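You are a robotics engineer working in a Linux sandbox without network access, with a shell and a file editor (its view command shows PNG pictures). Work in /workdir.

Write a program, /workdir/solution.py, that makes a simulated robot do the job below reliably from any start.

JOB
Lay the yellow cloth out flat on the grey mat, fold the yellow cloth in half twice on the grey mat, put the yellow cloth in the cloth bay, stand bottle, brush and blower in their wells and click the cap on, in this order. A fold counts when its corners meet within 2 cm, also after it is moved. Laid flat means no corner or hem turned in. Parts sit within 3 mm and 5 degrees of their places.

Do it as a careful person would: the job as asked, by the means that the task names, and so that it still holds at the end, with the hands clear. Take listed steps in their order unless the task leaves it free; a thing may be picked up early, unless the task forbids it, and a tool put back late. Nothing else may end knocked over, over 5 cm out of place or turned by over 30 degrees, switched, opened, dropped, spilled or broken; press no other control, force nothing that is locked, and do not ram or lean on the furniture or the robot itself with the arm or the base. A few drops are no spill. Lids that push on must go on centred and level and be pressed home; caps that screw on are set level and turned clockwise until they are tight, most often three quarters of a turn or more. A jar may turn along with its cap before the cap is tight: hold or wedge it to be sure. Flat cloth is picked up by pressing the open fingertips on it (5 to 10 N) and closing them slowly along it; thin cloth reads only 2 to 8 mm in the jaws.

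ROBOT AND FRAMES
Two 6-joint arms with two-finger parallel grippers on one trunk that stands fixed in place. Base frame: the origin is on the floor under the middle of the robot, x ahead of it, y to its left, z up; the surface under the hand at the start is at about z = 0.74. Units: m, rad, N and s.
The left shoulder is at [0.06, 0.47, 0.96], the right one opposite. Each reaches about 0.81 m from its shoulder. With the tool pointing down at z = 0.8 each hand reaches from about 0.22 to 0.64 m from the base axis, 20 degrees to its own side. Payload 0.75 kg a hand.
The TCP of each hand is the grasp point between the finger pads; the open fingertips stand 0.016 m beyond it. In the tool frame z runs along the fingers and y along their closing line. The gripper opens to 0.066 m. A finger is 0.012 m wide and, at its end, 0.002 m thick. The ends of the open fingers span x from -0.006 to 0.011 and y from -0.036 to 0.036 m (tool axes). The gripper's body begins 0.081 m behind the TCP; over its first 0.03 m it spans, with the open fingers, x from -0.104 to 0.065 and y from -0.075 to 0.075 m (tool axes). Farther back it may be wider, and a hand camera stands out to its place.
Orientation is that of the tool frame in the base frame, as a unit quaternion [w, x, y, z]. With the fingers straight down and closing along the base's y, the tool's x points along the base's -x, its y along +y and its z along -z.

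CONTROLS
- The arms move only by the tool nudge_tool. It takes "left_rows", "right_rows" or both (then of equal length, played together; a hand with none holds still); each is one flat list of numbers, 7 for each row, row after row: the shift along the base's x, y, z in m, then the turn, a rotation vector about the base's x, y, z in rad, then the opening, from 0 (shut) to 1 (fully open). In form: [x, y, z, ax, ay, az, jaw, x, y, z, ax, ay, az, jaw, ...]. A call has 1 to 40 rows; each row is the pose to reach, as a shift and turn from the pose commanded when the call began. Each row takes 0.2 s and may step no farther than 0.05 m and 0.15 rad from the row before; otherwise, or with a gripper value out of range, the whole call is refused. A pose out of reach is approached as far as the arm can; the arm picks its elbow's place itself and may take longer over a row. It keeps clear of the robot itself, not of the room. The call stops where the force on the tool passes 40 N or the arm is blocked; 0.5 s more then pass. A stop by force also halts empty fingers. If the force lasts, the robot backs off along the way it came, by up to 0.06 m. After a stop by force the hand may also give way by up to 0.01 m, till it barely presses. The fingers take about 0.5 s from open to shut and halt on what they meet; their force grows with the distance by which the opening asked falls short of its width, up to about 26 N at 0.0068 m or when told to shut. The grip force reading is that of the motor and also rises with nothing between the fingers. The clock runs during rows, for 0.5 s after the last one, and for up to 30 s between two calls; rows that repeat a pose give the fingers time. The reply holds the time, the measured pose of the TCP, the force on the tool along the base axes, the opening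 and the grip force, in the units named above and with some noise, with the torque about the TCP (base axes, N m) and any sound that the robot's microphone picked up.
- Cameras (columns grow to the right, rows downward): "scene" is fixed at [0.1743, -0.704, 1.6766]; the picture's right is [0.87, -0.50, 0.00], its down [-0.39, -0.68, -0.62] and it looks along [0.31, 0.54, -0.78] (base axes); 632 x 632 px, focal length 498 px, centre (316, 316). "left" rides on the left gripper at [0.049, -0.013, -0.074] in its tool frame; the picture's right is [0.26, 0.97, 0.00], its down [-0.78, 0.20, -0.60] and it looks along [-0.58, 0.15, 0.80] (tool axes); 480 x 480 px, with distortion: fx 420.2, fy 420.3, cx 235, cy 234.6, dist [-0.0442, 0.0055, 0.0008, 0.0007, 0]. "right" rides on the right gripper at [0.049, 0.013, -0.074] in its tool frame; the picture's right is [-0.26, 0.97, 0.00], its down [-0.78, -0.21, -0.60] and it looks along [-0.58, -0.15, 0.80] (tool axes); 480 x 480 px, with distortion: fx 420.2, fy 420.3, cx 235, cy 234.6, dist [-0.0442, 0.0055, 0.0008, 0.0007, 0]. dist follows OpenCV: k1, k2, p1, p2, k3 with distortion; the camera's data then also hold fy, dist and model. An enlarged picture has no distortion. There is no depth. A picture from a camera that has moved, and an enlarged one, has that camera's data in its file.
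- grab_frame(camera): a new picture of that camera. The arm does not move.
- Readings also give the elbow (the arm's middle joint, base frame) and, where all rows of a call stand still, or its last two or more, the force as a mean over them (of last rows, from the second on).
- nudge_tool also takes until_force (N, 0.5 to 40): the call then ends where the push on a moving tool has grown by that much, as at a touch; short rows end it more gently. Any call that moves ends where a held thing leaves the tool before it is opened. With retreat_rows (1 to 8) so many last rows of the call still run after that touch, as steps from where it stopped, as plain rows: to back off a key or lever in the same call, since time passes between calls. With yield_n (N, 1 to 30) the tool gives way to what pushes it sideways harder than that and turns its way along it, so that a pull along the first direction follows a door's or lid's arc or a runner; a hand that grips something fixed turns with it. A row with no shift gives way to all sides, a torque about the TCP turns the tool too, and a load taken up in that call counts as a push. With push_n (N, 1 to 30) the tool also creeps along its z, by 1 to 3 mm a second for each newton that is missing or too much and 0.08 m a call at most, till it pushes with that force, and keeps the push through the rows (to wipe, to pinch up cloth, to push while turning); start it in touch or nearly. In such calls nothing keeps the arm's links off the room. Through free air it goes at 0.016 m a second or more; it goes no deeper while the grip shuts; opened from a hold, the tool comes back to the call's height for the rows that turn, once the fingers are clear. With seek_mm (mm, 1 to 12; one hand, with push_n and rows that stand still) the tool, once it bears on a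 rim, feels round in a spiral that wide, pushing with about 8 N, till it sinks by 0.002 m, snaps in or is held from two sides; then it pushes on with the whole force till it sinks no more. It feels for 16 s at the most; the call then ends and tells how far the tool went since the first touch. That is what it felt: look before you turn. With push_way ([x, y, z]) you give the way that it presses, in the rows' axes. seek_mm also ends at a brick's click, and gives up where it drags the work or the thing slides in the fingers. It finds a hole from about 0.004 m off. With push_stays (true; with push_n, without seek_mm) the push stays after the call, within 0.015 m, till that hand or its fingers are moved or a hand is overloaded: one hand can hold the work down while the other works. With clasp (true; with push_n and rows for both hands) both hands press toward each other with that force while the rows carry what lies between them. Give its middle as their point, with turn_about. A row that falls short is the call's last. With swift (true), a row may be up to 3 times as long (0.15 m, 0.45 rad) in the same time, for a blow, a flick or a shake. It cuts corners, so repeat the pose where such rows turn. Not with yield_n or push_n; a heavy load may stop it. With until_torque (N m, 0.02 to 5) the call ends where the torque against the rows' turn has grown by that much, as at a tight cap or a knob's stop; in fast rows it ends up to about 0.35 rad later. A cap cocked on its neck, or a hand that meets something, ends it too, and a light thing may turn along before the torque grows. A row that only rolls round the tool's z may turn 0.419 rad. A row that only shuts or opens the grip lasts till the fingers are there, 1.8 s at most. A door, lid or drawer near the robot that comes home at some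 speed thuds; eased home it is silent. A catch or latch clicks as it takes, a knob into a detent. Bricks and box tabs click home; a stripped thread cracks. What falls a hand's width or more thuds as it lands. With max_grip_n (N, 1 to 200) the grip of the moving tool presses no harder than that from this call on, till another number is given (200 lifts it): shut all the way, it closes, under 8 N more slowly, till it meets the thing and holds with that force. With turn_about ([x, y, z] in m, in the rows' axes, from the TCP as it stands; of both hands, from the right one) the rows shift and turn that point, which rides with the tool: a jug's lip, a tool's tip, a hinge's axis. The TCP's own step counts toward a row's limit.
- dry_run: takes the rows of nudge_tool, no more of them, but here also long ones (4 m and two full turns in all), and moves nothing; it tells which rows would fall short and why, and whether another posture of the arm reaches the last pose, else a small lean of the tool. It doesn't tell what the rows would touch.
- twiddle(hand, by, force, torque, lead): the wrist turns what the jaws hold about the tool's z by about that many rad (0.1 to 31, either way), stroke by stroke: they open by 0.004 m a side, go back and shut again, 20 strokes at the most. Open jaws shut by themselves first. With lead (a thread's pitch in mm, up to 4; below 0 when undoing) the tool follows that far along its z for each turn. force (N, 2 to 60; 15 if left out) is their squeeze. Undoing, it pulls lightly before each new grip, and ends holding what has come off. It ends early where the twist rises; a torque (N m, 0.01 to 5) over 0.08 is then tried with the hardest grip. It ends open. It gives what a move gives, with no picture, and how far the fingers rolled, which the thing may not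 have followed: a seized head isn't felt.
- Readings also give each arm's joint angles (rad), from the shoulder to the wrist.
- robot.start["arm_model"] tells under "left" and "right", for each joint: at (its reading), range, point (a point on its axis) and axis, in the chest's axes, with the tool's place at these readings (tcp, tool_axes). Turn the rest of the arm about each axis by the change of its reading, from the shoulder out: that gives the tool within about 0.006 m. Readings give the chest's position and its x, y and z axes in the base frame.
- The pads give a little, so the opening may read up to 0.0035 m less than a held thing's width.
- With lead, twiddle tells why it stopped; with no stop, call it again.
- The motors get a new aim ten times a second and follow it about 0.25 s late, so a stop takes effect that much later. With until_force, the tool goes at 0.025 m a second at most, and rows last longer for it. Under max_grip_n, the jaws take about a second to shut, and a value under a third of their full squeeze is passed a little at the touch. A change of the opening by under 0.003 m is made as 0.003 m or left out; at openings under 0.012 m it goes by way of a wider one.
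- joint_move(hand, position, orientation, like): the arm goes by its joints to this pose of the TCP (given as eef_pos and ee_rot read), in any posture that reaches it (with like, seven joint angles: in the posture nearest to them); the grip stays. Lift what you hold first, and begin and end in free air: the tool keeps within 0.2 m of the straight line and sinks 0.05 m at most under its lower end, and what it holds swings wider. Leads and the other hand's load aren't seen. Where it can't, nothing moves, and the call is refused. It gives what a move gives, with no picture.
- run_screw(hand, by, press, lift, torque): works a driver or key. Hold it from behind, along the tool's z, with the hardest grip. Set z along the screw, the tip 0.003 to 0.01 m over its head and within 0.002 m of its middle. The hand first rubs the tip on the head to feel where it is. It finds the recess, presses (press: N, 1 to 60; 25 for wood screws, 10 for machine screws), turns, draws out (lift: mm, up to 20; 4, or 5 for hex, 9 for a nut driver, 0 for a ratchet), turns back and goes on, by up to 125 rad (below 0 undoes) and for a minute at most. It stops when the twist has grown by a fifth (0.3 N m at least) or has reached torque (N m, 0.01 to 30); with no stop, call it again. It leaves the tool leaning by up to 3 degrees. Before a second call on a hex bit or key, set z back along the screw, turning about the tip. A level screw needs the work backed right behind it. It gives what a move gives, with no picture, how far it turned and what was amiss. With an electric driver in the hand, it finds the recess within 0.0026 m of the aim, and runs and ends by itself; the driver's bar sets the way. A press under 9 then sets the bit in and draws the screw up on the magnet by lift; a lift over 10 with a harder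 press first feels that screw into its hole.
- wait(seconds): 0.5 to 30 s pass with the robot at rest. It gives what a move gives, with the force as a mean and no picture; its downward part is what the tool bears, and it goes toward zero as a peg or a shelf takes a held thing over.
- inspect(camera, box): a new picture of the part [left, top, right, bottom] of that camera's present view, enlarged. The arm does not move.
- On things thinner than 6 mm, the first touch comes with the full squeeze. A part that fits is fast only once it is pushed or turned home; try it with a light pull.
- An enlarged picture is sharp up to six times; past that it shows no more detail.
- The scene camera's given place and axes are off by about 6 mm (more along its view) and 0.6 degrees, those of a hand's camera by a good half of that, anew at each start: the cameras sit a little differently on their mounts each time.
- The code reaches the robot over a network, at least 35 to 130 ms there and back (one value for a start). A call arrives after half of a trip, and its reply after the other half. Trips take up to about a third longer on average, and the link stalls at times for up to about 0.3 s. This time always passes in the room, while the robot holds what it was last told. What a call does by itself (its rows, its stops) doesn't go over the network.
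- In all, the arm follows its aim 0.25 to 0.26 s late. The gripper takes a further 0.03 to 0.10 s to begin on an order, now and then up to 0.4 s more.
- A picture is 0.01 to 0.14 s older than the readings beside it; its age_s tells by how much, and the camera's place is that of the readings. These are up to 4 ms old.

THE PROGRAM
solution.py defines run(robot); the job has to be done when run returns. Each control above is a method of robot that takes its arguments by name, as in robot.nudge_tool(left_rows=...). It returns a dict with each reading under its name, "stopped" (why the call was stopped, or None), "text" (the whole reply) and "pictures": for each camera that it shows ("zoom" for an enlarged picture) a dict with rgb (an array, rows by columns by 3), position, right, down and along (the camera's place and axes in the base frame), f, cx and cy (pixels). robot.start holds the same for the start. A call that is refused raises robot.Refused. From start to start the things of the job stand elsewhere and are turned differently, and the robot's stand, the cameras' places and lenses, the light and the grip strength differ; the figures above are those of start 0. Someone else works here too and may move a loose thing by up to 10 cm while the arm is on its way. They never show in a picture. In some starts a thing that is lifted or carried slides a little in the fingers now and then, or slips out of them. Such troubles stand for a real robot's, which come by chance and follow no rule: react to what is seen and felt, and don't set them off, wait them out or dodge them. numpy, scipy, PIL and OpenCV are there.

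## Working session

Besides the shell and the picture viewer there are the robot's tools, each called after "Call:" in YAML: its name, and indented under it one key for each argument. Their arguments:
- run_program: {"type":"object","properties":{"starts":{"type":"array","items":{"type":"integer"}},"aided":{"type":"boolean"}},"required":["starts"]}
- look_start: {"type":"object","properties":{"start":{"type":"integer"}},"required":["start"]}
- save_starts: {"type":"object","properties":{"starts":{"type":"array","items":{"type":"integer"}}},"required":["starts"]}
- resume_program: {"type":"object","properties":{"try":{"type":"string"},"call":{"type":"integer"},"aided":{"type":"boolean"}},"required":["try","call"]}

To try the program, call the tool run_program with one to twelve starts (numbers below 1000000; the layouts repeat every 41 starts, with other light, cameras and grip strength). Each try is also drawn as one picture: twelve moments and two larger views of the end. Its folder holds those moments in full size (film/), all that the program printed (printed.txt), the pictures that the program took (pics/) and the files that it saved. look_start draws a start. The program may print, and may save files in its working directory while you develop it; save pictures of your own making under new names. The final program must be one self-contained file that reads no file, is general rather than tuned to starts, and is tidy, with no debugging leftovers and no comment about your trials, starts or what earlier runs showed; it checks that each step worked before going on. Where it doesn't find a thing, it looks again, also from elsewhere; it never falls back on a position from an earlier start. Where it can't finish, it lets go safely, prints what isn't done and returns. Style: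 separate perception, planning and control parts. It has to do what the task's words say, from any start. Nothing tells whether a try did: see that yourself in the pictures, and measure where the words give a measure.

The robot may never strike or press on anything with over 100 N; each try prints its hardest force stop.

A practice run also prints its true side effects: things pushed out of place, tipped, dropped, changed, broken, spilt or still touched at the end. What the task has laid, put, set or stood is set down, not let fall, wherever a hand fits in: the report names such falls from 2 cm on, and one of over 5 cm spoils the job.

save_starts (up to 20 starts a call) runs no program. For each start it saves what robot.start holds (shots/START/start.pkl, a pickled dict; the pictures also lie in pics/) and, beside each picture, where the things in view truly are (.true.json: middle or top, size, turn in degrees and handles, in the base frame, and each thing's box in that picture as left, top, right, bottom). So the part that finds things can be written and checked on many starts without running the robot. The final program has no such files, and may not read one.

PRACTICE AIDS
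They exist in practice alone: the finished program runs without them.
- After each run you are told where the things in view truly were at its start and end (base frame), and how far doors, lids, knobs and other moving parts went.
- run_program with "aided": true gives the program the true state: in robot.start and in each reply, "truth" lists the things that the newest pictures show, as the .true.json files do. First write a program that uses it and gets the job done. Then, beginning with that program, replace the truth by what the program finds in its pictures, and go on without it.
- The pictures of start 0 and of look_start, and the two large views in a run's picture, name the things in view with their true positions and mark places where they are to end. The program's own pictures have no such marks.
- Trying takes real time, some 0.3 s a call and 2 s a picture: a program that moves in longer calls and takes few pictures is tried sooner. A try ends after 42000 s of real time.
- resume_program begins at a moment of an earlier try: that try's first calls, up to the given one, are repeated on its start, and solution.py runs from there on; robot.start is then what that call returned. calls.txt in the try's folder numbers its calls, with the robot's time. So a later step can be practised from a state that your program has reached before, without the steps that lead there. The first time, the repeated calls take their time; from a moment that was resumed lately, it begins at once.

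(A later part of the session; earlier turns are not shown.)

View /tmp/a.png

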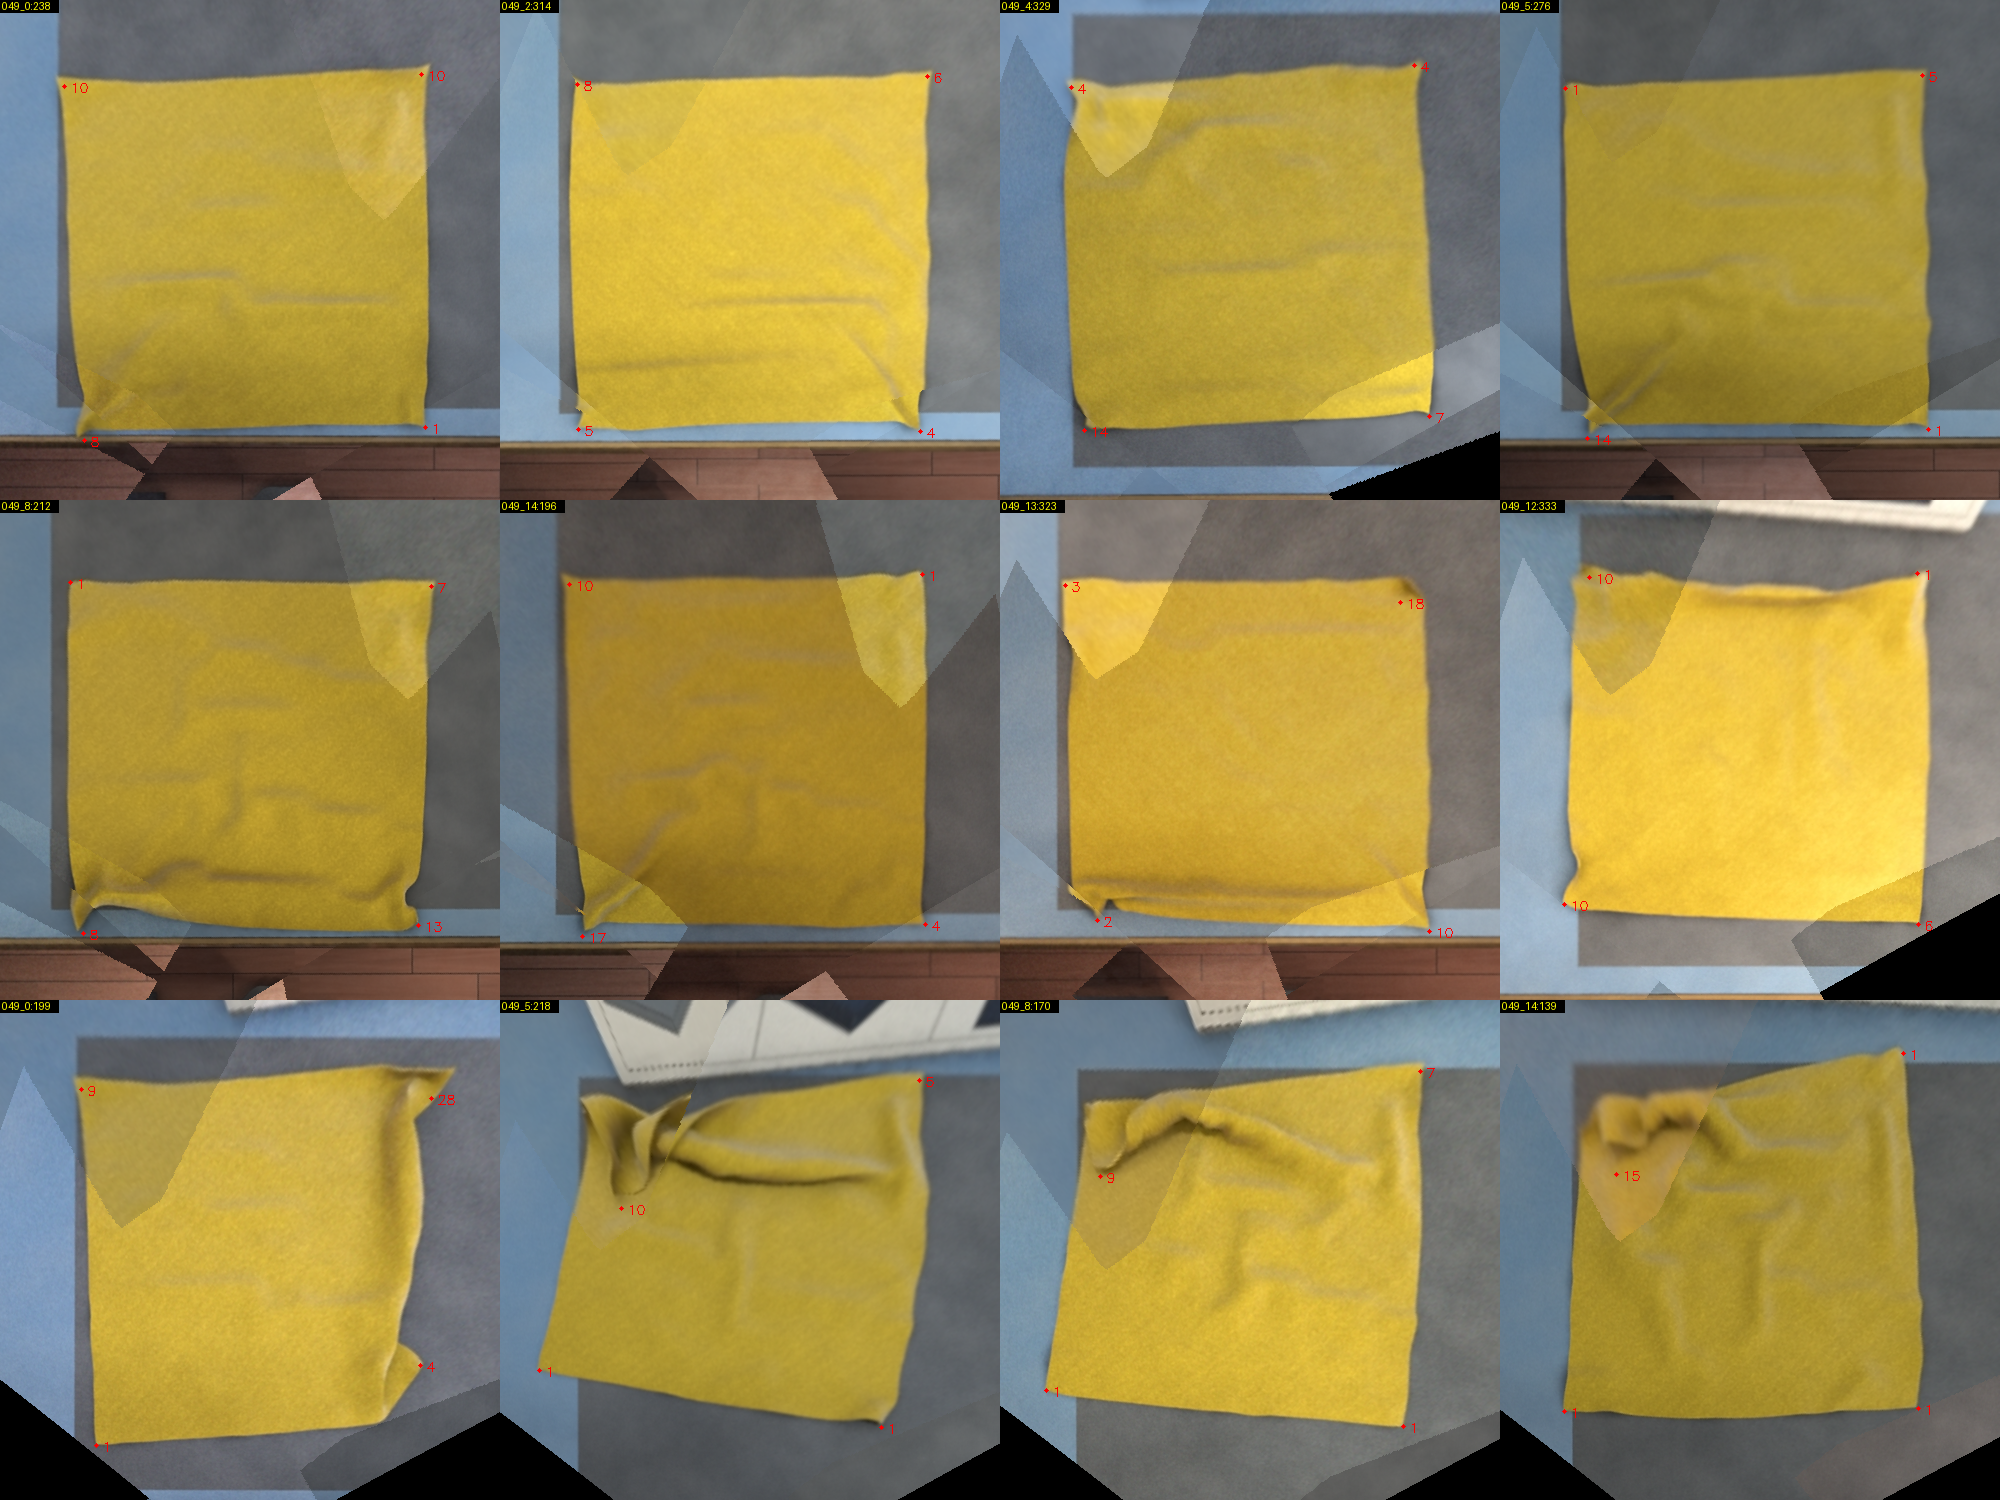

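```bash
cd /workdir; wc -l src/*.py dev/*.py; cat src/n_cloth.py
```

```text
    57 src/a_head.py
   180 src/b_kin.py
   458 src/c_calib.py
   179 src/d_cloth.py
   353 src/e_parts.py
   155 src/k_plan.py
   384 src/l_plan_cloth.py
   111 src/l_plan_parts.py
   219 src/m_control.py
   471 src/n_cloth.py
   273 src/o_parts.py
    49 src/p_survey.py
   103 dev/base.py
    22 dev/corners.py
    18 dev/corners2.py
   126 dev/devrun.py
    92 dev/edges.py
   196 dev/exp.py
    15 dev/f1num.py
    19 dev/hangnum.py
    11 dev/hangs.py
    13 dev/heaps.py
    14 dev/heaps2.py
    18 dev/job029.py
    80 dev/jobs.py
   120 dev/jobs_old.py
    21 dev/lib.py
    52 dev/mock.py
    16 dev/montage.py
    14 dev/pdata.py
     6 dev/pics.py
    14 dev/runner.py
     8 dev/seq.py
    29 dev/sheet.py
    11 dev/shots.py
     5 dev/show.py
    18 dev/story.py
     9 dev/sub.py
    17 dev/summ.py
    16 dev/t_c.py
    17 dev/t_cal.py
    23 dev/t_cloth.py
    19 dev/t_f1.py
     8 dev/t_f2.py
    12 dev/t_find.py
    57 dev/t_fing.py
    20 dev/t_fit.py
    43 dev/t_geo.py
    23 dev/t_hand.py
    14 dev/t_hand2.py
    18 dev/t_hand3.py
    23 dev/t_kin.py
    46 dev/t_kin2.py
    28 dev/t_kin3.py
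    14 dev/t_lay.py
    22 dev/t_p2.py
    26 dev/t_parts.py
    29 dev/t_pplan.py
    35 dev/t_reach.py
    19 dev/t_rel.py
    23 dev/t_sag.py
    19 dev/t_skew.py
    12 dev/t_sq.py
    20 dev/t_st.py
    19 dev/vis.py
  4561 total
# ======================================================================================================
# Control: the cloth
# ======================================================================================================
class ClothWork:
    """Spreads, folds and stows the cloth. Each fold is made by lifting the cloth along its middle."""

    def __init__(self, rig):
        self.rig, self.room, self.calibration = rig, rig.room, rig.calibration
        self.middle = self.calibration.mat([0.0, 0.3, TABLE])  # where the cloth is looked for first
        self.worn, self.opposite = [], False  # where corners were last let go, and whether they were opposite ones
        self.turned = False  # whether the last lay turned the cloth over, which leaves the held hem folded on top
        self.held = {}  # by hand: the bearing that the held tip points to, from the bearing that the hand faces

    # ------------------------------------------------------------------------------------------ looking
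    def outline(self, hands=HANDS, distance=0.46, z=TABLE + 0.002):
        """The cloth's outline, from as many pictures as it takes to see all round it."""
        rig, views = self.rig, []
        elsewhere = [self.calibration.mat([x, y, TABLE]) for x, y in ((0, 0), (0, 0.35), (0, -0.3), (0, 0.6), (0.25, 0.35))]
        targets = {hand: self.middle - 0.03 * unit(at_height(self.middle - SHOULDER[hand], 0)) for hand in hands}
        for tries in range(8):
            views += rig.sight(targets, distance, swing=0.4 * (tries % 3 - 1) * (tries > 1))
            outline = Outline(views, self.calibration, z)
            if not outline.found and not elsewhere:
                break
            wanted = [elsewhere.pop(0)] if not outline.found else [
                gap for gap in outline.gaps() if all(norm(gap - rig.tip(hand)) > 0.12 for hand in self.held)]
            if outline.found:
                self.middle = outline.centre
                if not wanted or tries >= 3:
                    return outline
            targets = {min(hands, key=lambda hand: norm(point - SHOULDER[hand])): point for point in wanted[::-1]}
        raise Failed("the cloth is not to be seen")

    # ------------------------------------------------------------------------------------------ holding
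    def holds(self):
        return {hand: Hold.of(hand, self.rig.tool(hand)) for hand in self.held}

    def grips(self, hand):
        return self.rig.opening[hand] > 0.0006

    def approach(self, holds, jaws=None):
        """Bring the hands over their holds, open unless `jaws` says otherwise; an idle hand gets out of the way."""
        goals = {hand: self.rig.arm(hand).joints(hover_over(hold)) for hand, hold in holds.items()}
        goals.update({hand: resting_joints(self.room, hand) for hand in HANDS if hand not in holds and hand not in self.held})
        self.rig.travel(goals, hold=1, jaws=jaws or {hand: 1.0 for hand in holds})

    def touch(self, holds, jaws, push):
        """From the hover, set the fingertips down and press."""
        rig = self.rig
        rig.glide({hand: [hold.pose.shifted(0.016 * UP)] for hand, hold in holds.items()}, 0.08, jaws=jaws)
        rig.settle({hand: hold.pose.shifted(0.013 * UP) for hand, hold in holds.items()}, 0.002, 2)
        rig.glide({hand: [hold.pose.shifted(0.002 * UP)] for hand, hold in holds.items()}, 0.05)
        rig.grip(jaws, 3, push_n=push, push_way=[0, 0, -1])

    def pinch(self, holds, jaws, push=6.0, rows=4):
        """Press the fingertips down and close them over so many rows."""
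        rig = self.rig
        self.touch(holds, jaws, push)
        for _ in range(2):
            closing = {hand: [(1e-4 * (k % 2) * UP, LEVEL, max(0, rig.jaw[hand] * (1 - (k + 1) / rows))) for k in range(rows + 2)]
                       for hand in holds}
            if not rig.send(closing):
                break
        self.held.update({hand: 0.0 for hand in holds})

    def slide_jaws(self, stays, jaw, rows, still=1, rise=0.0, lean=0.0, **options):
        """Open or shut the jaws while one finger keeps its place: the one on the side `stays`, by hand.

        Meanwhile that finger rises by `rise`, and the hand leans towards it by `lean`."""
        rig, tracks, jaws = self.rig, {}, {}
        times = np.minimum(1, np.arange(1, rows + still + 1) / rows)
        for hand, way in stays.items():
            start, first = Hold.of(hand, rig.tool(hand)), max(rig.jaw[hand], rig.opening[hand] / JAW_SPAN)
            side = np.sign(start.pose.r[:, 1] @ way)
            pivot = start.tip + side * max(first * JAW_SPAN, 0.003) / 2 * start.pose.r[:, 1]
            tracks[hand], jaws[hand] = [], first + times * (jaw - first)
            for t, opening in zip(times, jaws[hand] * JAW_SPAN):
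                hold = start.at(start.tip, start.lean + lean * t ** 2 * way)
                hold = hold.at(pivot + t ** 2 * rise * UP - side * max(opening, 0.003) / 2 * hold.pose.r[:, 1])
                tracks[hand].append(rig.arm(hand).joints(hold.pose, rig.joints[hand]))
            if any(q is None for q in tracks[hand]):
                raise Failed("the cloth is out of reach")
        rig.play({hand: np.array(track) for hand, track in tracks.items()}, jaws, **options)

    def pinch_tips(self, tips, turn=0.0):
        """Pinch tips of the cloth, after a close look at each; a pinch that comes up empty is tried wider."""
        rig = self.rig
        joints = rig.joints if self.held else None
        plans = {hand: plan_tip_pinch(self.room, hand, tip, turn, joints) for hand, tip in tips.items()}
        if None in plans.values():
            raise Failed("a corner is out of reach")
        holds = {hand: plan[0] for hand, plan in plans.items()}
        self.approach(holds)
        for hand, tip in tips.items():
            close = Outline([rig.look(hand)], self.calibration)
            near = [other for other in (close.tips if close.found else []) if norm(other.point - tip.point) < 0.025]
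            if near:
                shift = min(near, key=lambda other: norm(other.point - tip.point) - 0.01 * other.score).point - tip.point
                moved = holds[hand].at(holds[hand].tip + shift)
                holds[hand] = moved if rig.arm(hand).joints(moved.pose) is not None else holds[hand]
            elif not close.found or norm(close.points - tip.point).min() > 0.035:
                raise Failed("the corner is no longer there")
        self.pinch(holds, {hand: 0.7 for hand in holds})
        again = {hand: hold.at(hold.tip - 0.011 * tips[hand].out) for hand, hold in holds.items() if not self.grips(hand)}
        if again:
            rig.withdraw(again, 0.02)
            self.pinch(again, {hand: 0.8 for hand in again}, 8.0)
        if not all(self.grips(hand) for hand in holds):
            raise Failed("a pinch came up empty")
        self.held.update({hand: bearing(tip.out) - holds[hand].facing for hand, tip in tips.items()})

    def carry(self, stages, speed=0.14):
        """Move the holding hands through stages; fails if the cloth leaves one of them."""
        rig = self.rig
        poses = plan_carry(self.room, rig.joints, stages)
        for _ in range(3):
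            stopped = rig.glide(poses, speed)
            if not all(self.grips(hand) for hand in poses):
                raise Failed("the cloth slipped out")
            if not stopped:
                return
            reached = np.sum([[rig.tool(hand).gap(pose)[0] for pose in way] for hand, way in poses.items()], 0).argmin()
            poses = {hand: way[min(reached + 1, len(way) - 1):] for hand, way in poses.items()}
        raise Failed("the hands were stopped: " + stopped)

    def lay(self, ends, way, length, travel, trail, fullness=1.6, speed=0.11):
        """Lift the cloth clear, and lay it along `way` until the hands are at `ends`."""
        for less in np.arange(0, 0.12, 0.015):
            stages = lay_stages(ends, way, length, travel - less, trail, fullness)
            if can_hold(self.room, stages[0]):
                break
        rising = blend(self.holds(), stages[0], 0.15)
        self.carry([{hand: hold.at(at_height(hold.tip, stages[0][hand].tip[2])) for hand, hold in rising.items()}, stages[0]])
        self.rig.wait(0.8)
        self.carry(stages[1:], speed)

    def release(self, jaw, away=None):
        """Open the holding hands, each moving `away` meanwhile, and draw them back along their fingers."""
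        rig, hands = self.rig, list(self.held)
        self.held = {}
        if away:
            rig.shift({hand: [away[hand]] for hand in hands}, 0.03, {hand: jaw for hand in hands})
        else:
            rig.grip({hand: jaw for hand in hands}, 2)
        rig.withdraw(hands)

    def put_down(self):
        """After a failure: lower what is still held to the table, and let go."""
        empty = {hand: self.held.pop(hand) for hand in list(self.held) if not self.grips(hand)}
        if empty:
            self.rig.grip({hand: 0.5 for hand in empty})
            self.rig.withdraw(empty)
        if len(self.held) == 1:
            self.rig.rest(*(hand for hand in HANDS if hand not in self.held))
        holds = self.holds()
        if holds:
            middle = np.mean([hold.tip for hold in holds.values()], 0)
            height = middle[2] - TABLE
            goal = np.array([self.calibration.mat.p[0] - 0.08, 0.0 if len(holds) == 2 else -0.1 * SIDE[next(iter(holds))], 0.0])
            shift = at_height(goal - middle, 0) * min(1.0, height / 0.1) if height > 0.03 else LEVEL
            self.carry([{hand: hold.at(at_height(hold.tip + shift, TABLE + 0.012)) for hand, hold in holds.items()}])
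            self.worn = [self.rig.tip(hand) for hand in holds]
            self.release(0.6)

    # ---------------------------------------------------------------------------------------- spreading
    def span(self):
        return norm(self.rig.tip("left") - self.rig.tip("right"))

    def corner_holds(self, middle, way, span, height):
        """Holds for two corners that lead the cloth along `way`, each hand turned as its corner would have it."""
        holds = {}
        for hand, hold in self.holds().items():
            tip = at_height(middle - SIDE[hand] * span / 2 * LEFTWARD, TABLE + height)
            facing = hold.facing + wrap(bearing(way - SIDE[hand] * LEFTWARD) - hold.facing - self.held[hand])
            home = bearing(tip - SHOULDER[hand])
            holds[hand] = Hold(tip, np.clip(facing, home - 2.2, home + 2.2))
        return holds

    def take_from_heap(self, outline):
        """Draw the likeliest corner out to the right, and take the end of the hem that trails from it as well."""
        rig, mat = self.rig, self.calibration.mat
        options = [(tip.score * freshness(tip, self.worn) * np.exp(-0.3 * plan[1]) * (1.3 if hand == "right" else 1), hand, tip)
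                   for tip in outline.tips for hand in HANDS for plan in [plan_tip_pinch(self.room, hand, tip)] if plan]
        if not options:
            raise Failed("no corner of the cloth is in reach")
        _, hand, tip = max(options, key=lambda option: option[0])
        self.pinch_tips({hand: tip})
        place = np.array([mat.p[0] - 0.07, -0.03, TABLE])
        if hand == "left":
            self.drag("left", place + 0.012 * UP, 0.1)
            self.release(0.6)
            self.middle = place + 0.12 * LEFTWARD
            self.pinch_tips({"right": self.outline(["left"], 0.4).tip_near(place - 0.02 * LEFTWARD)})
        for hang in (True,) if self.worn else (False, True):
            self.drag("right", place - (0.17 if hang else 0.07) * LEFTWARD + 0.07 * UP, 0.07, 0.5 * LEFTWARD, hang)
            self.middle = at_height(rig.tip("right") + 0.17 * LEFTWARD, TABLE)
            outline = self.outline(["left"], 0.42)
            tip = second_corner(self.room, outline, rig.tip("right"), rig.joints, hang)
            if tip is not None:
                self.pinch_tips({"left": tip})
                return outline
        raise Failed("no second corner is in reach")

    def drag(self, hand, goal, lift, lean=LEVEL, hang=False):
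        """Lift a held tip and draw it to the goal, where it points to the right. With `hang`, the cloth first hangs from it."""
        hold = self.holds()[hand]
        home = bearing(goal - SHOULDER[hand])
        end = Hold(goal, np.clip(hold.facing + wrap(-np.pi / 2 - hold.facing - self.held[hand]), home - 1.9, home + 1.9), lean)
        if hang:
            self.lay({hand: end}, -LEFTWARD, 0.29, 0.36, 0.0, speed=0.16)
        else:
            ways = [hold.towards(end, t) for t in (0.25, 0.7)]
            self.carry([{hand: way.at(at_height(way.tip, TABLE + lift))} for way in ways] + [{hand: end}])

    def stretch(self, middle, way):
        """Draw the two held corners apart until the cloth between them is taut. Gives their distance."""
        self.carry([self.corner_holds(middle, way, max(0.2, min(self.span(), 0.27)), 0.1)])
        for _ in range(10):
            before = self.span()
            self.rig.grip({"left": 0.0}, 10, push_n=3, push_way=[0, 1, 0])
            if not all(self.grips(hand) for hand in HANDS):
                raise Failed("the cloth slipped out")
            if self.span() < before + 0.006 or self.span() > 0.35:
                break
        return self.span()

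    def spread_once(self, outline, square):
        """Take two corners, let the cloth hang from them, and lay it down again, with each face up in turn.

        What is turned under comes on top when the cloth is turned over, and there it unrolls as it trails."""
        if square is not None:
            candidates = side_candidates(outline, square, self.worn, self.turned)
        else:
            candidates = apex_candidates(outline, self.worn) if self.opposite else edge_candidates(outline, self.worn, self.turned)
        tips, self.opposite = choose_pair(self.room, candidates), False
        if tips is None:
            self.turned = False
            outline = self.take_from_heap(outline)
        else:
            self.pinch_tips(tips, edge_turn(tips))
        left, right = (self.rig.tip(hand) for hand in HANDS)
        out = AHEAD * (1 if np.cross(left - right, outline.centre - right)[2] > 0 else -1)
        middle = cloth_place(self.room, -1)
        if square is not None and tips is not None:
            span = 0.305 - sum(0.014 if tip.square else 0.022 for tip in tips.values())
        else:
            span = self.stretch(np.array([middle[0], -0.02, 0]), out) - 0.008
            if span > 0.33:
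                self.carry([self.corner_holds(np.array([middle[0], -0.02, 0]) + 0.04 * out, out, span, 0.012)])
                self.worn, self.opposite = [self.rig.tip(hand) - 0.015 * SIDE[hand] * LEFTWARD for hand in HANDS], True
                self.turned = False
                self.release(0.6)
                return
        self.turned = not self.turned
        way = -out if self.turned else out
        self.v = dict(flip=self.turned, away=way[0] > 0, span=span, **{hand[0]: tips is not None and tips[hand].square for hand in HANDS})
        for end, travel in lay_places(self.room, way):
            ends = self.corner_holds(end, out, span - 0.006, 0.016 if self.turned else 0.006)
            if can_hold(self.room, ends):
                break
        self.lay(ends, way, 0.275 if self.turned else 0.285, travel, 0.3 * (way[0] < 0), self.fullness, 0.15)
        self.worn = [end.tip + 0.01 * unit(way - SIDE[hand] * LEFTWARD) for hand, end in ends.items()]
        self.release(0.5)
        self.middle = at_height(end - 0.14 * way, TABLE)

    def stroke(self, strokes):
        """Press the shut fingertips down and slide them along."""
        rig = self.rig
        firsts, shut = {hand: first for hand, (first, _) in strokes.items()}, {hand: 0.0 for hand in strokes}
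        self.approach(firsts, shut)
        self.touch(firsts, shut, 5.0)
        for _ in range(3):
            rig.glide({hand: [last.at(at_height(last.tip, rig.tip(hand)[2])).pose] for hand, (_, last) in strokes.items()},
                      0.05, push_n=5.0, push_way=[0, 0, -1])
            if all(norm((rig.tip(hand) - last.tip)[:2]) < 0.002 for hand, (_, last) in strokes.items()):
                break
        rig.glide({hand: [rig.tool(hand).shifted(0.015 * UP), hover_over(last)] for hand, (_, last) in strokes.items()}, 0.1)

    def draw(self, outline, square, middle):
        """Draw the cloth over the mat. That pulls out its pleats, and unrolls what is turned under at its trailing end."""
        self.stroke(plan_drag(self.room, outline, square, middle))
        self.worn, self.middle = [point + middle - square.pose.p for point in self.worn], middle

    def unskew(self, outline, square, skew):
        self.stroke(plan_unskew(self.room, outline, square, skew))

    def sweep(self, square, corner):
        """Sweep a corner that is turned up outwards, while the other hand holds the far end of its hem down."""
        self.stroke(plan_sweep(self.room, square, corner))

    def on_mat(self, points):
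        return np.abs(self.calibration.mat.inv()(points)[:, :2]).max() < MAT_HALF

    def spread(self):
        """Lay the cloth and tidy it, again and again, until it is flat on the mat. Gives its outline."""
        steps, way, trailing = [], 1, 0
        for _ in range(self.rounds):
            outline = self.outline()
            square = Square(outline, way * AHEAD) if outline.area > 0.62 * CLOTH_SIDE ** 2 else None
            square = square if square is not None and square.support > 0.3 else None
            try:
                if square is None or len(steps) >= 9 or square.support < 0.42 or square.lack.max() > (0.06 if steps else 0.11):
                    steps, way, trailing = [], 1, 0
                    self.spread_once(outline, square)
                    continue
                faults = square.faults(0.007 + 0.0006 * len(steps))
                ends = {place: np.sign(square.rim[place][0] - square.pose.p[0]) for place in faults}
                if trailing in ends.values():
                    steps.append("plough")
                    self.plough(square, [place for place in faults if ends[place] == trailing])
                    trailing = 0
                elif faults or not self.on_mat(square.corners):
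                    way = -ends[max(faults, key=lambda place: square.lack[place])] if faults and steps else 1
                    goals = {way: draw_goal(self.room, square, way, 0.01 + 2 * square.lack.max()) for way in (1, -1)}
                    way = way if way * (goals[way] - square.pose.p)[0] > 0.012 else -way
                    steps.append("draw")
                    self.draw(outline, square, goals[way])
                    trailing = -way
                elif abs(square.skew) > 0.021 and steps.count("unskew") < 3:
                    steps.append("unskew")
                    self.unskew(outline, square, square.skew)
                else:
                    return outline
            except Failed as trouble:
                print("spreading:", trouble)
                self.put_down()
        raise Failed("the cloth does not lie flat")

    # ------------------------------------------------------------------------------------------ folding
    def fold_first(self, sheet):
        """Pinch the cloth at the middles of its left and right edges, lift it, turn it, and lay both halves down together.

        The strip then points at the robot, with its fold on the right."""
        near_right, far_right, far_left, near_left = sheet.corners
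        edges = {"left": (near_left + far_left) / 2, "right": (near_right + far_right) / 2}
        points = {hand: edge + SIDE[hand] * 0.011 * sheet.across for hand, edge in edges.items()}
        holds = plan_fold_pinches(self.room, points, np.pi / 2)
        self.approach(holds)
        self.pinch(holds, {hand: 0.55 for hand in HANDS})
        self.rig.shift({hand: [0.012 * UP] for hand in HANDS}, 0.02)
        if not all(self.grips(hand) for hand in holds):
            raise Failed("a pinch came up empty")
        crease, turn = strip_place(self.room), wrap(np.pi - bearing(points["left"] - points["right"]))
        ends = {hand: Hold(crease + SIDE[hand] * self.span() / 2 * AHEAD + 0.008 * UP, hold.facing + turn) for hand, hold in holds.items()}
        self.lay(ends, -LEFTWARD, 0.142, 0.175, 0.45, 1.8)
        if self.roll:
            self.held = {}
            self.slide_jaws({hand: LEFTWARD for hand in HANDS}, 0.25, 3, still=0)
            self.carry_open = {hand: Hold.of(hand, self.rig.tool(hand)) for hand in HANDS}
            self.rig.glide({hand: [clear_hold(self.room, hand, hold.at(at_height(hold.tip - far * LEFTWARD, TABLE + high), 0.1 * LEFTWARD))[0].pose
                                   for far, high in ((0.006, self.roll + 0.003), (0.022, self.roll))] for hand, hold in self.carry_open.items()}, 0.03)
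            self.rig.withdraw(HANDS)
        else:
            self.release(0.2, {hand: -0.004 * LEFTWARD for hand in HANDS})
        self.middle = crease + 0.065 * LEFTWARD

    def scoop(self, hand, scoop, skim):
        """From the hover, feel for the mat, skim over it in under the edge, and shut the upper finger on the cloth."""
        rig, floor = self.rig, 0.0
        rig.glide({hand: [scoop.pose(-0.016, 0.012)]}, 0.08)
        for _ in range(2):
            aim = floor - 0.003
            rig.glide({hand: [scoop.pose(-0.016, aim)]}, 0.04)
            floor = rig.tip(hand)[2] - scoop.pose(0, 0)(TIP)[2]
            if floor > aim + 0.0015:
                break
        for depth in (-0.013, scoop.depth / 2, scoop.depth):
            rig.glide({hand: [scoop.pose(depth, floor + skim + 0.25 * max(0, depth - 0.008))]}, 0.03)
        self.slide_jaws({hand: -scoop.inward}, 0.0, 4, still=2, rise=0.003)
        self.held[hand] = 0.0

    def take_near_end(self, strip):
        """Clamp the strip's near end between the fingers, from both sides. Gives the scoops.

        The open side lies too flat for that, so the right hand first gathers it into an arch."""
        rig, way, across = self.rig, strip.ahead, strip.across
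        spare = np.clip(2 * (strip.sides[3] - STRIP_WIDTH), 0, 0.012)  # how far one layer may lie short of the other
        scoops = {"left": plan_scoop(self.room, "left", strip.corners[3] + 0.029 * way, -across, way, 0.03 + spare, 0.013 + spare),
                  "right": plan_scoop(self.room, "right", strip.corners[0] + 0.02 * way, across, way, 0.034, 0.026)}
        helper = Hold(scoops["left"].edge - (0.04 + spare) * across, bearing(across), 0.45 * across)
        jaws = {hand: scoop.opening / JAW_SPAN for hand, scoop in scoops.items()}
        rig.travel({"left": rig.arm("left").joints(scoops["left"].hover), "right": rig.arm("right").joints(hover_over(helper))},
                   hold=1, jaws={**jaws, "right": 0.76})
        self.touch({"right": helper}, {"right": 0.76}, 6.0)
        rig.grip({"right": 0.545}, 3)
        self.scoop("left", scoops["left"], 0.001)
        rig.shift({"right": [0.006 * UP]}, 0.03)
        rig.grip({"right": 0.76})
        rig.withdraw(["right"])
        rig.shift({"left": [0.008 * UP]}, 0.03)
        rig.travel({"right": rig.arm("right").joints(scoops["right"].hover)}, hold=1, jaws=jaws)
        self.scoop("right", scoops["right"], 0.0035)
        rig.shift({hand: [0.008 * UP] for hand in HANDS}, 0.05)
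        if not all(self.grips(hand) for hand in HANDS):
            raise Failed("a clamp came up empty")
        return scoops

    def fold_second(self, strip):
        """Turn the strip's near end over on to its far end."""
        rig, way, across = self.rig, strip.ahead, strip.across
        scoops = self.take_near_end(strip)
        inset = (scoops["left"].edge - strip.corners[3]) @ way
        far = at_height(strip.corners[2] - (inset - self.beyond) * way - (scoops["left"].depth - self.wider) * across, TABLE + self.high)
        slack = STRIP_WIDTH - scoops["left"].depth - 0.004 - (rig.tip("left") - rig.tip("right")) @ across
        rig.shift({"left": [0.002 * across], "right": [-np.clip(slack, 0.008, 0.04) * across]}, 0.04)
        apart = rig.tip("right") - rig.tip("left")
        for back in np.arange(0, 0.04, 0.012):
            tips = {"left": far - back * way}
            tips["right"] = at_height(tips["left"] + (apart @ across + 0.002) * across - (apart @ way) * way, TABLE + 0.022)
            joints = {hand: rig.arm(hand).joints(rig.tool(hand).shifted(-back * way), rig.joints[hand]) for hand in HANDS}
            flips = {hand: q is not None and plan_flip(self.room, hand, q, tips[hand], scoops[hand]) for hand, q in joints.items()}
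            if all(flips.values()):
                break
        else:
            raise Failed("the strip's far end is out of reach")
        self.v = dict(back=back, slack=slack, apart=-apart @ across)
        if back:
            rig.shift({hand: [-back * way] for hand in HANDS}, 0.05)
        rig.glide({hand: poses[:13] for hand, poses in flips.items()}, 0.1)
        moved = self.far_end_shift(strip, flips)
        rig.glide({hand: [pose.shifted(moved) for pose in poses[13:]] for hand, poses in flips.items()}, 0.06)
        rig.settle({hand: poses[-1].shifted(moved) for hand, poses in flips.items()}, 0.0015, 2)
        self.let_out(scoops)
        self.middle = strip.centre + CLOTH_SIDE / 4 * way

    def far_end_shift(self, strip, flips):
        return LEVEL

    def slip_out(self, hand, scoop):
        """Open a clamp a little, and draw it out sideways."""
        del self.held[hand]
        self.slide_jaws({hand: -scoop.inward}, 0.25, 3)
        self.rig.shift({hand: [0.004 * UP - (scoop.depth + 0.016) * unit(at_height(self.rig.tool(hand).r[:, 2], 0))]}, 0.04)

    def let_out(self, scoops):
        """Take the clamps out one by one, while the other hand keeps the cloth from following."""
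        rig, left = self.rig, scoops["left"]
        place = rig.tip("left") + 0.016 * left.inward
        self.slip_out("left", left)
        rig.shift({"left": [0.022 * UP]}, 0.08, {"left": 0.0})
        rig.shift({"left": [at_height(place - back * left.way - rig.tip("left"), 0) for back in (0, 0.01, 0.02)]}, 0.08)
        rig.shift({"left": [(TABLE - rig.tip("left")[2]) * UP]}, 0.06)
        self.slip_out("right", scoops["right"])
        rig.shift({hand: [0.028 * UP] for hand in HANDS}, 0.06)
        rig.withdraw(HANDS, 0.03)

    def pinch_edge(self, hand, edge, inward, jaw):
        """Press one fingertip on the cloth and keep it there, while the other pushes the edge against it."""
        rig = self.rig
        self.approach({hand: plan_edge_pinch(self.room, hand, edge, inward, jaw * JAW_SPAN)})
        close = Outline([rig.look(hand)], self.calibration, TABLE + 0.004)
        offsets = close.points[close.known] - edge if close.found else np.zeros((0, 3))
        near = offsets[(np.abs(offsets @ np.cross(inward, UP)) < 0.012) & (np.abs(offsets @ inward) < 0.025)]
        if not len(near):
            raise Failed("the cloth is no longer there")
        self.touch({hand: plan_edge_pinch(self.room, hand, edge + (near @ inward).min() * inward, inward, jaw * JAW_SPAN)}, {hand: jaw}, 8.0)
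        self.slide_jaws({hand: inward}, 0.0, 10, still=2, lean=0.2)
        self.held[hand] = 0.0

    def stow(self, square):
        """Take the folded cloth by its right edge, and draw it over the case's wall into the bay."""
        v, case = dict(jaw=0.8, low=0.05), self.room.case
        self.pinch_edge("right", (square.corners[0] + square.corners[1]) / 2, square.across, v["jaw"])
        hold = self.holds()["right"]
        end = Hold(case.p, hold.facing + wrap(bearing(case.r[:, 1]) - bearing(square.across)))
        top, last = CASE_TOP + v["low"], v["jaw"] * JAW_SPAN - 0.102
        way = ((0.15, top, 0.4), (0.06, top, 0.4), (0.01, CASE_TOP + 0.035, 0.4), (last + 0.015, CASE_TOP + 0.005, 0.4), (last, BAY_FLOOR + 0.012, 0.3))
        self.carry([{"right": hold.at(hold.tip - 0.02 * square.across + 0.03 * UP)}]
                   + [{"right": end.at(case([0, y, z]), lean * case.r[:, 1])} for y, z, lean in way], 0.08)
        self.release(0.35, {"right": -0.008 * case.r[:, 1] + 0.004 * UP})
        self.middle = case([0, 0, TABLE])
```

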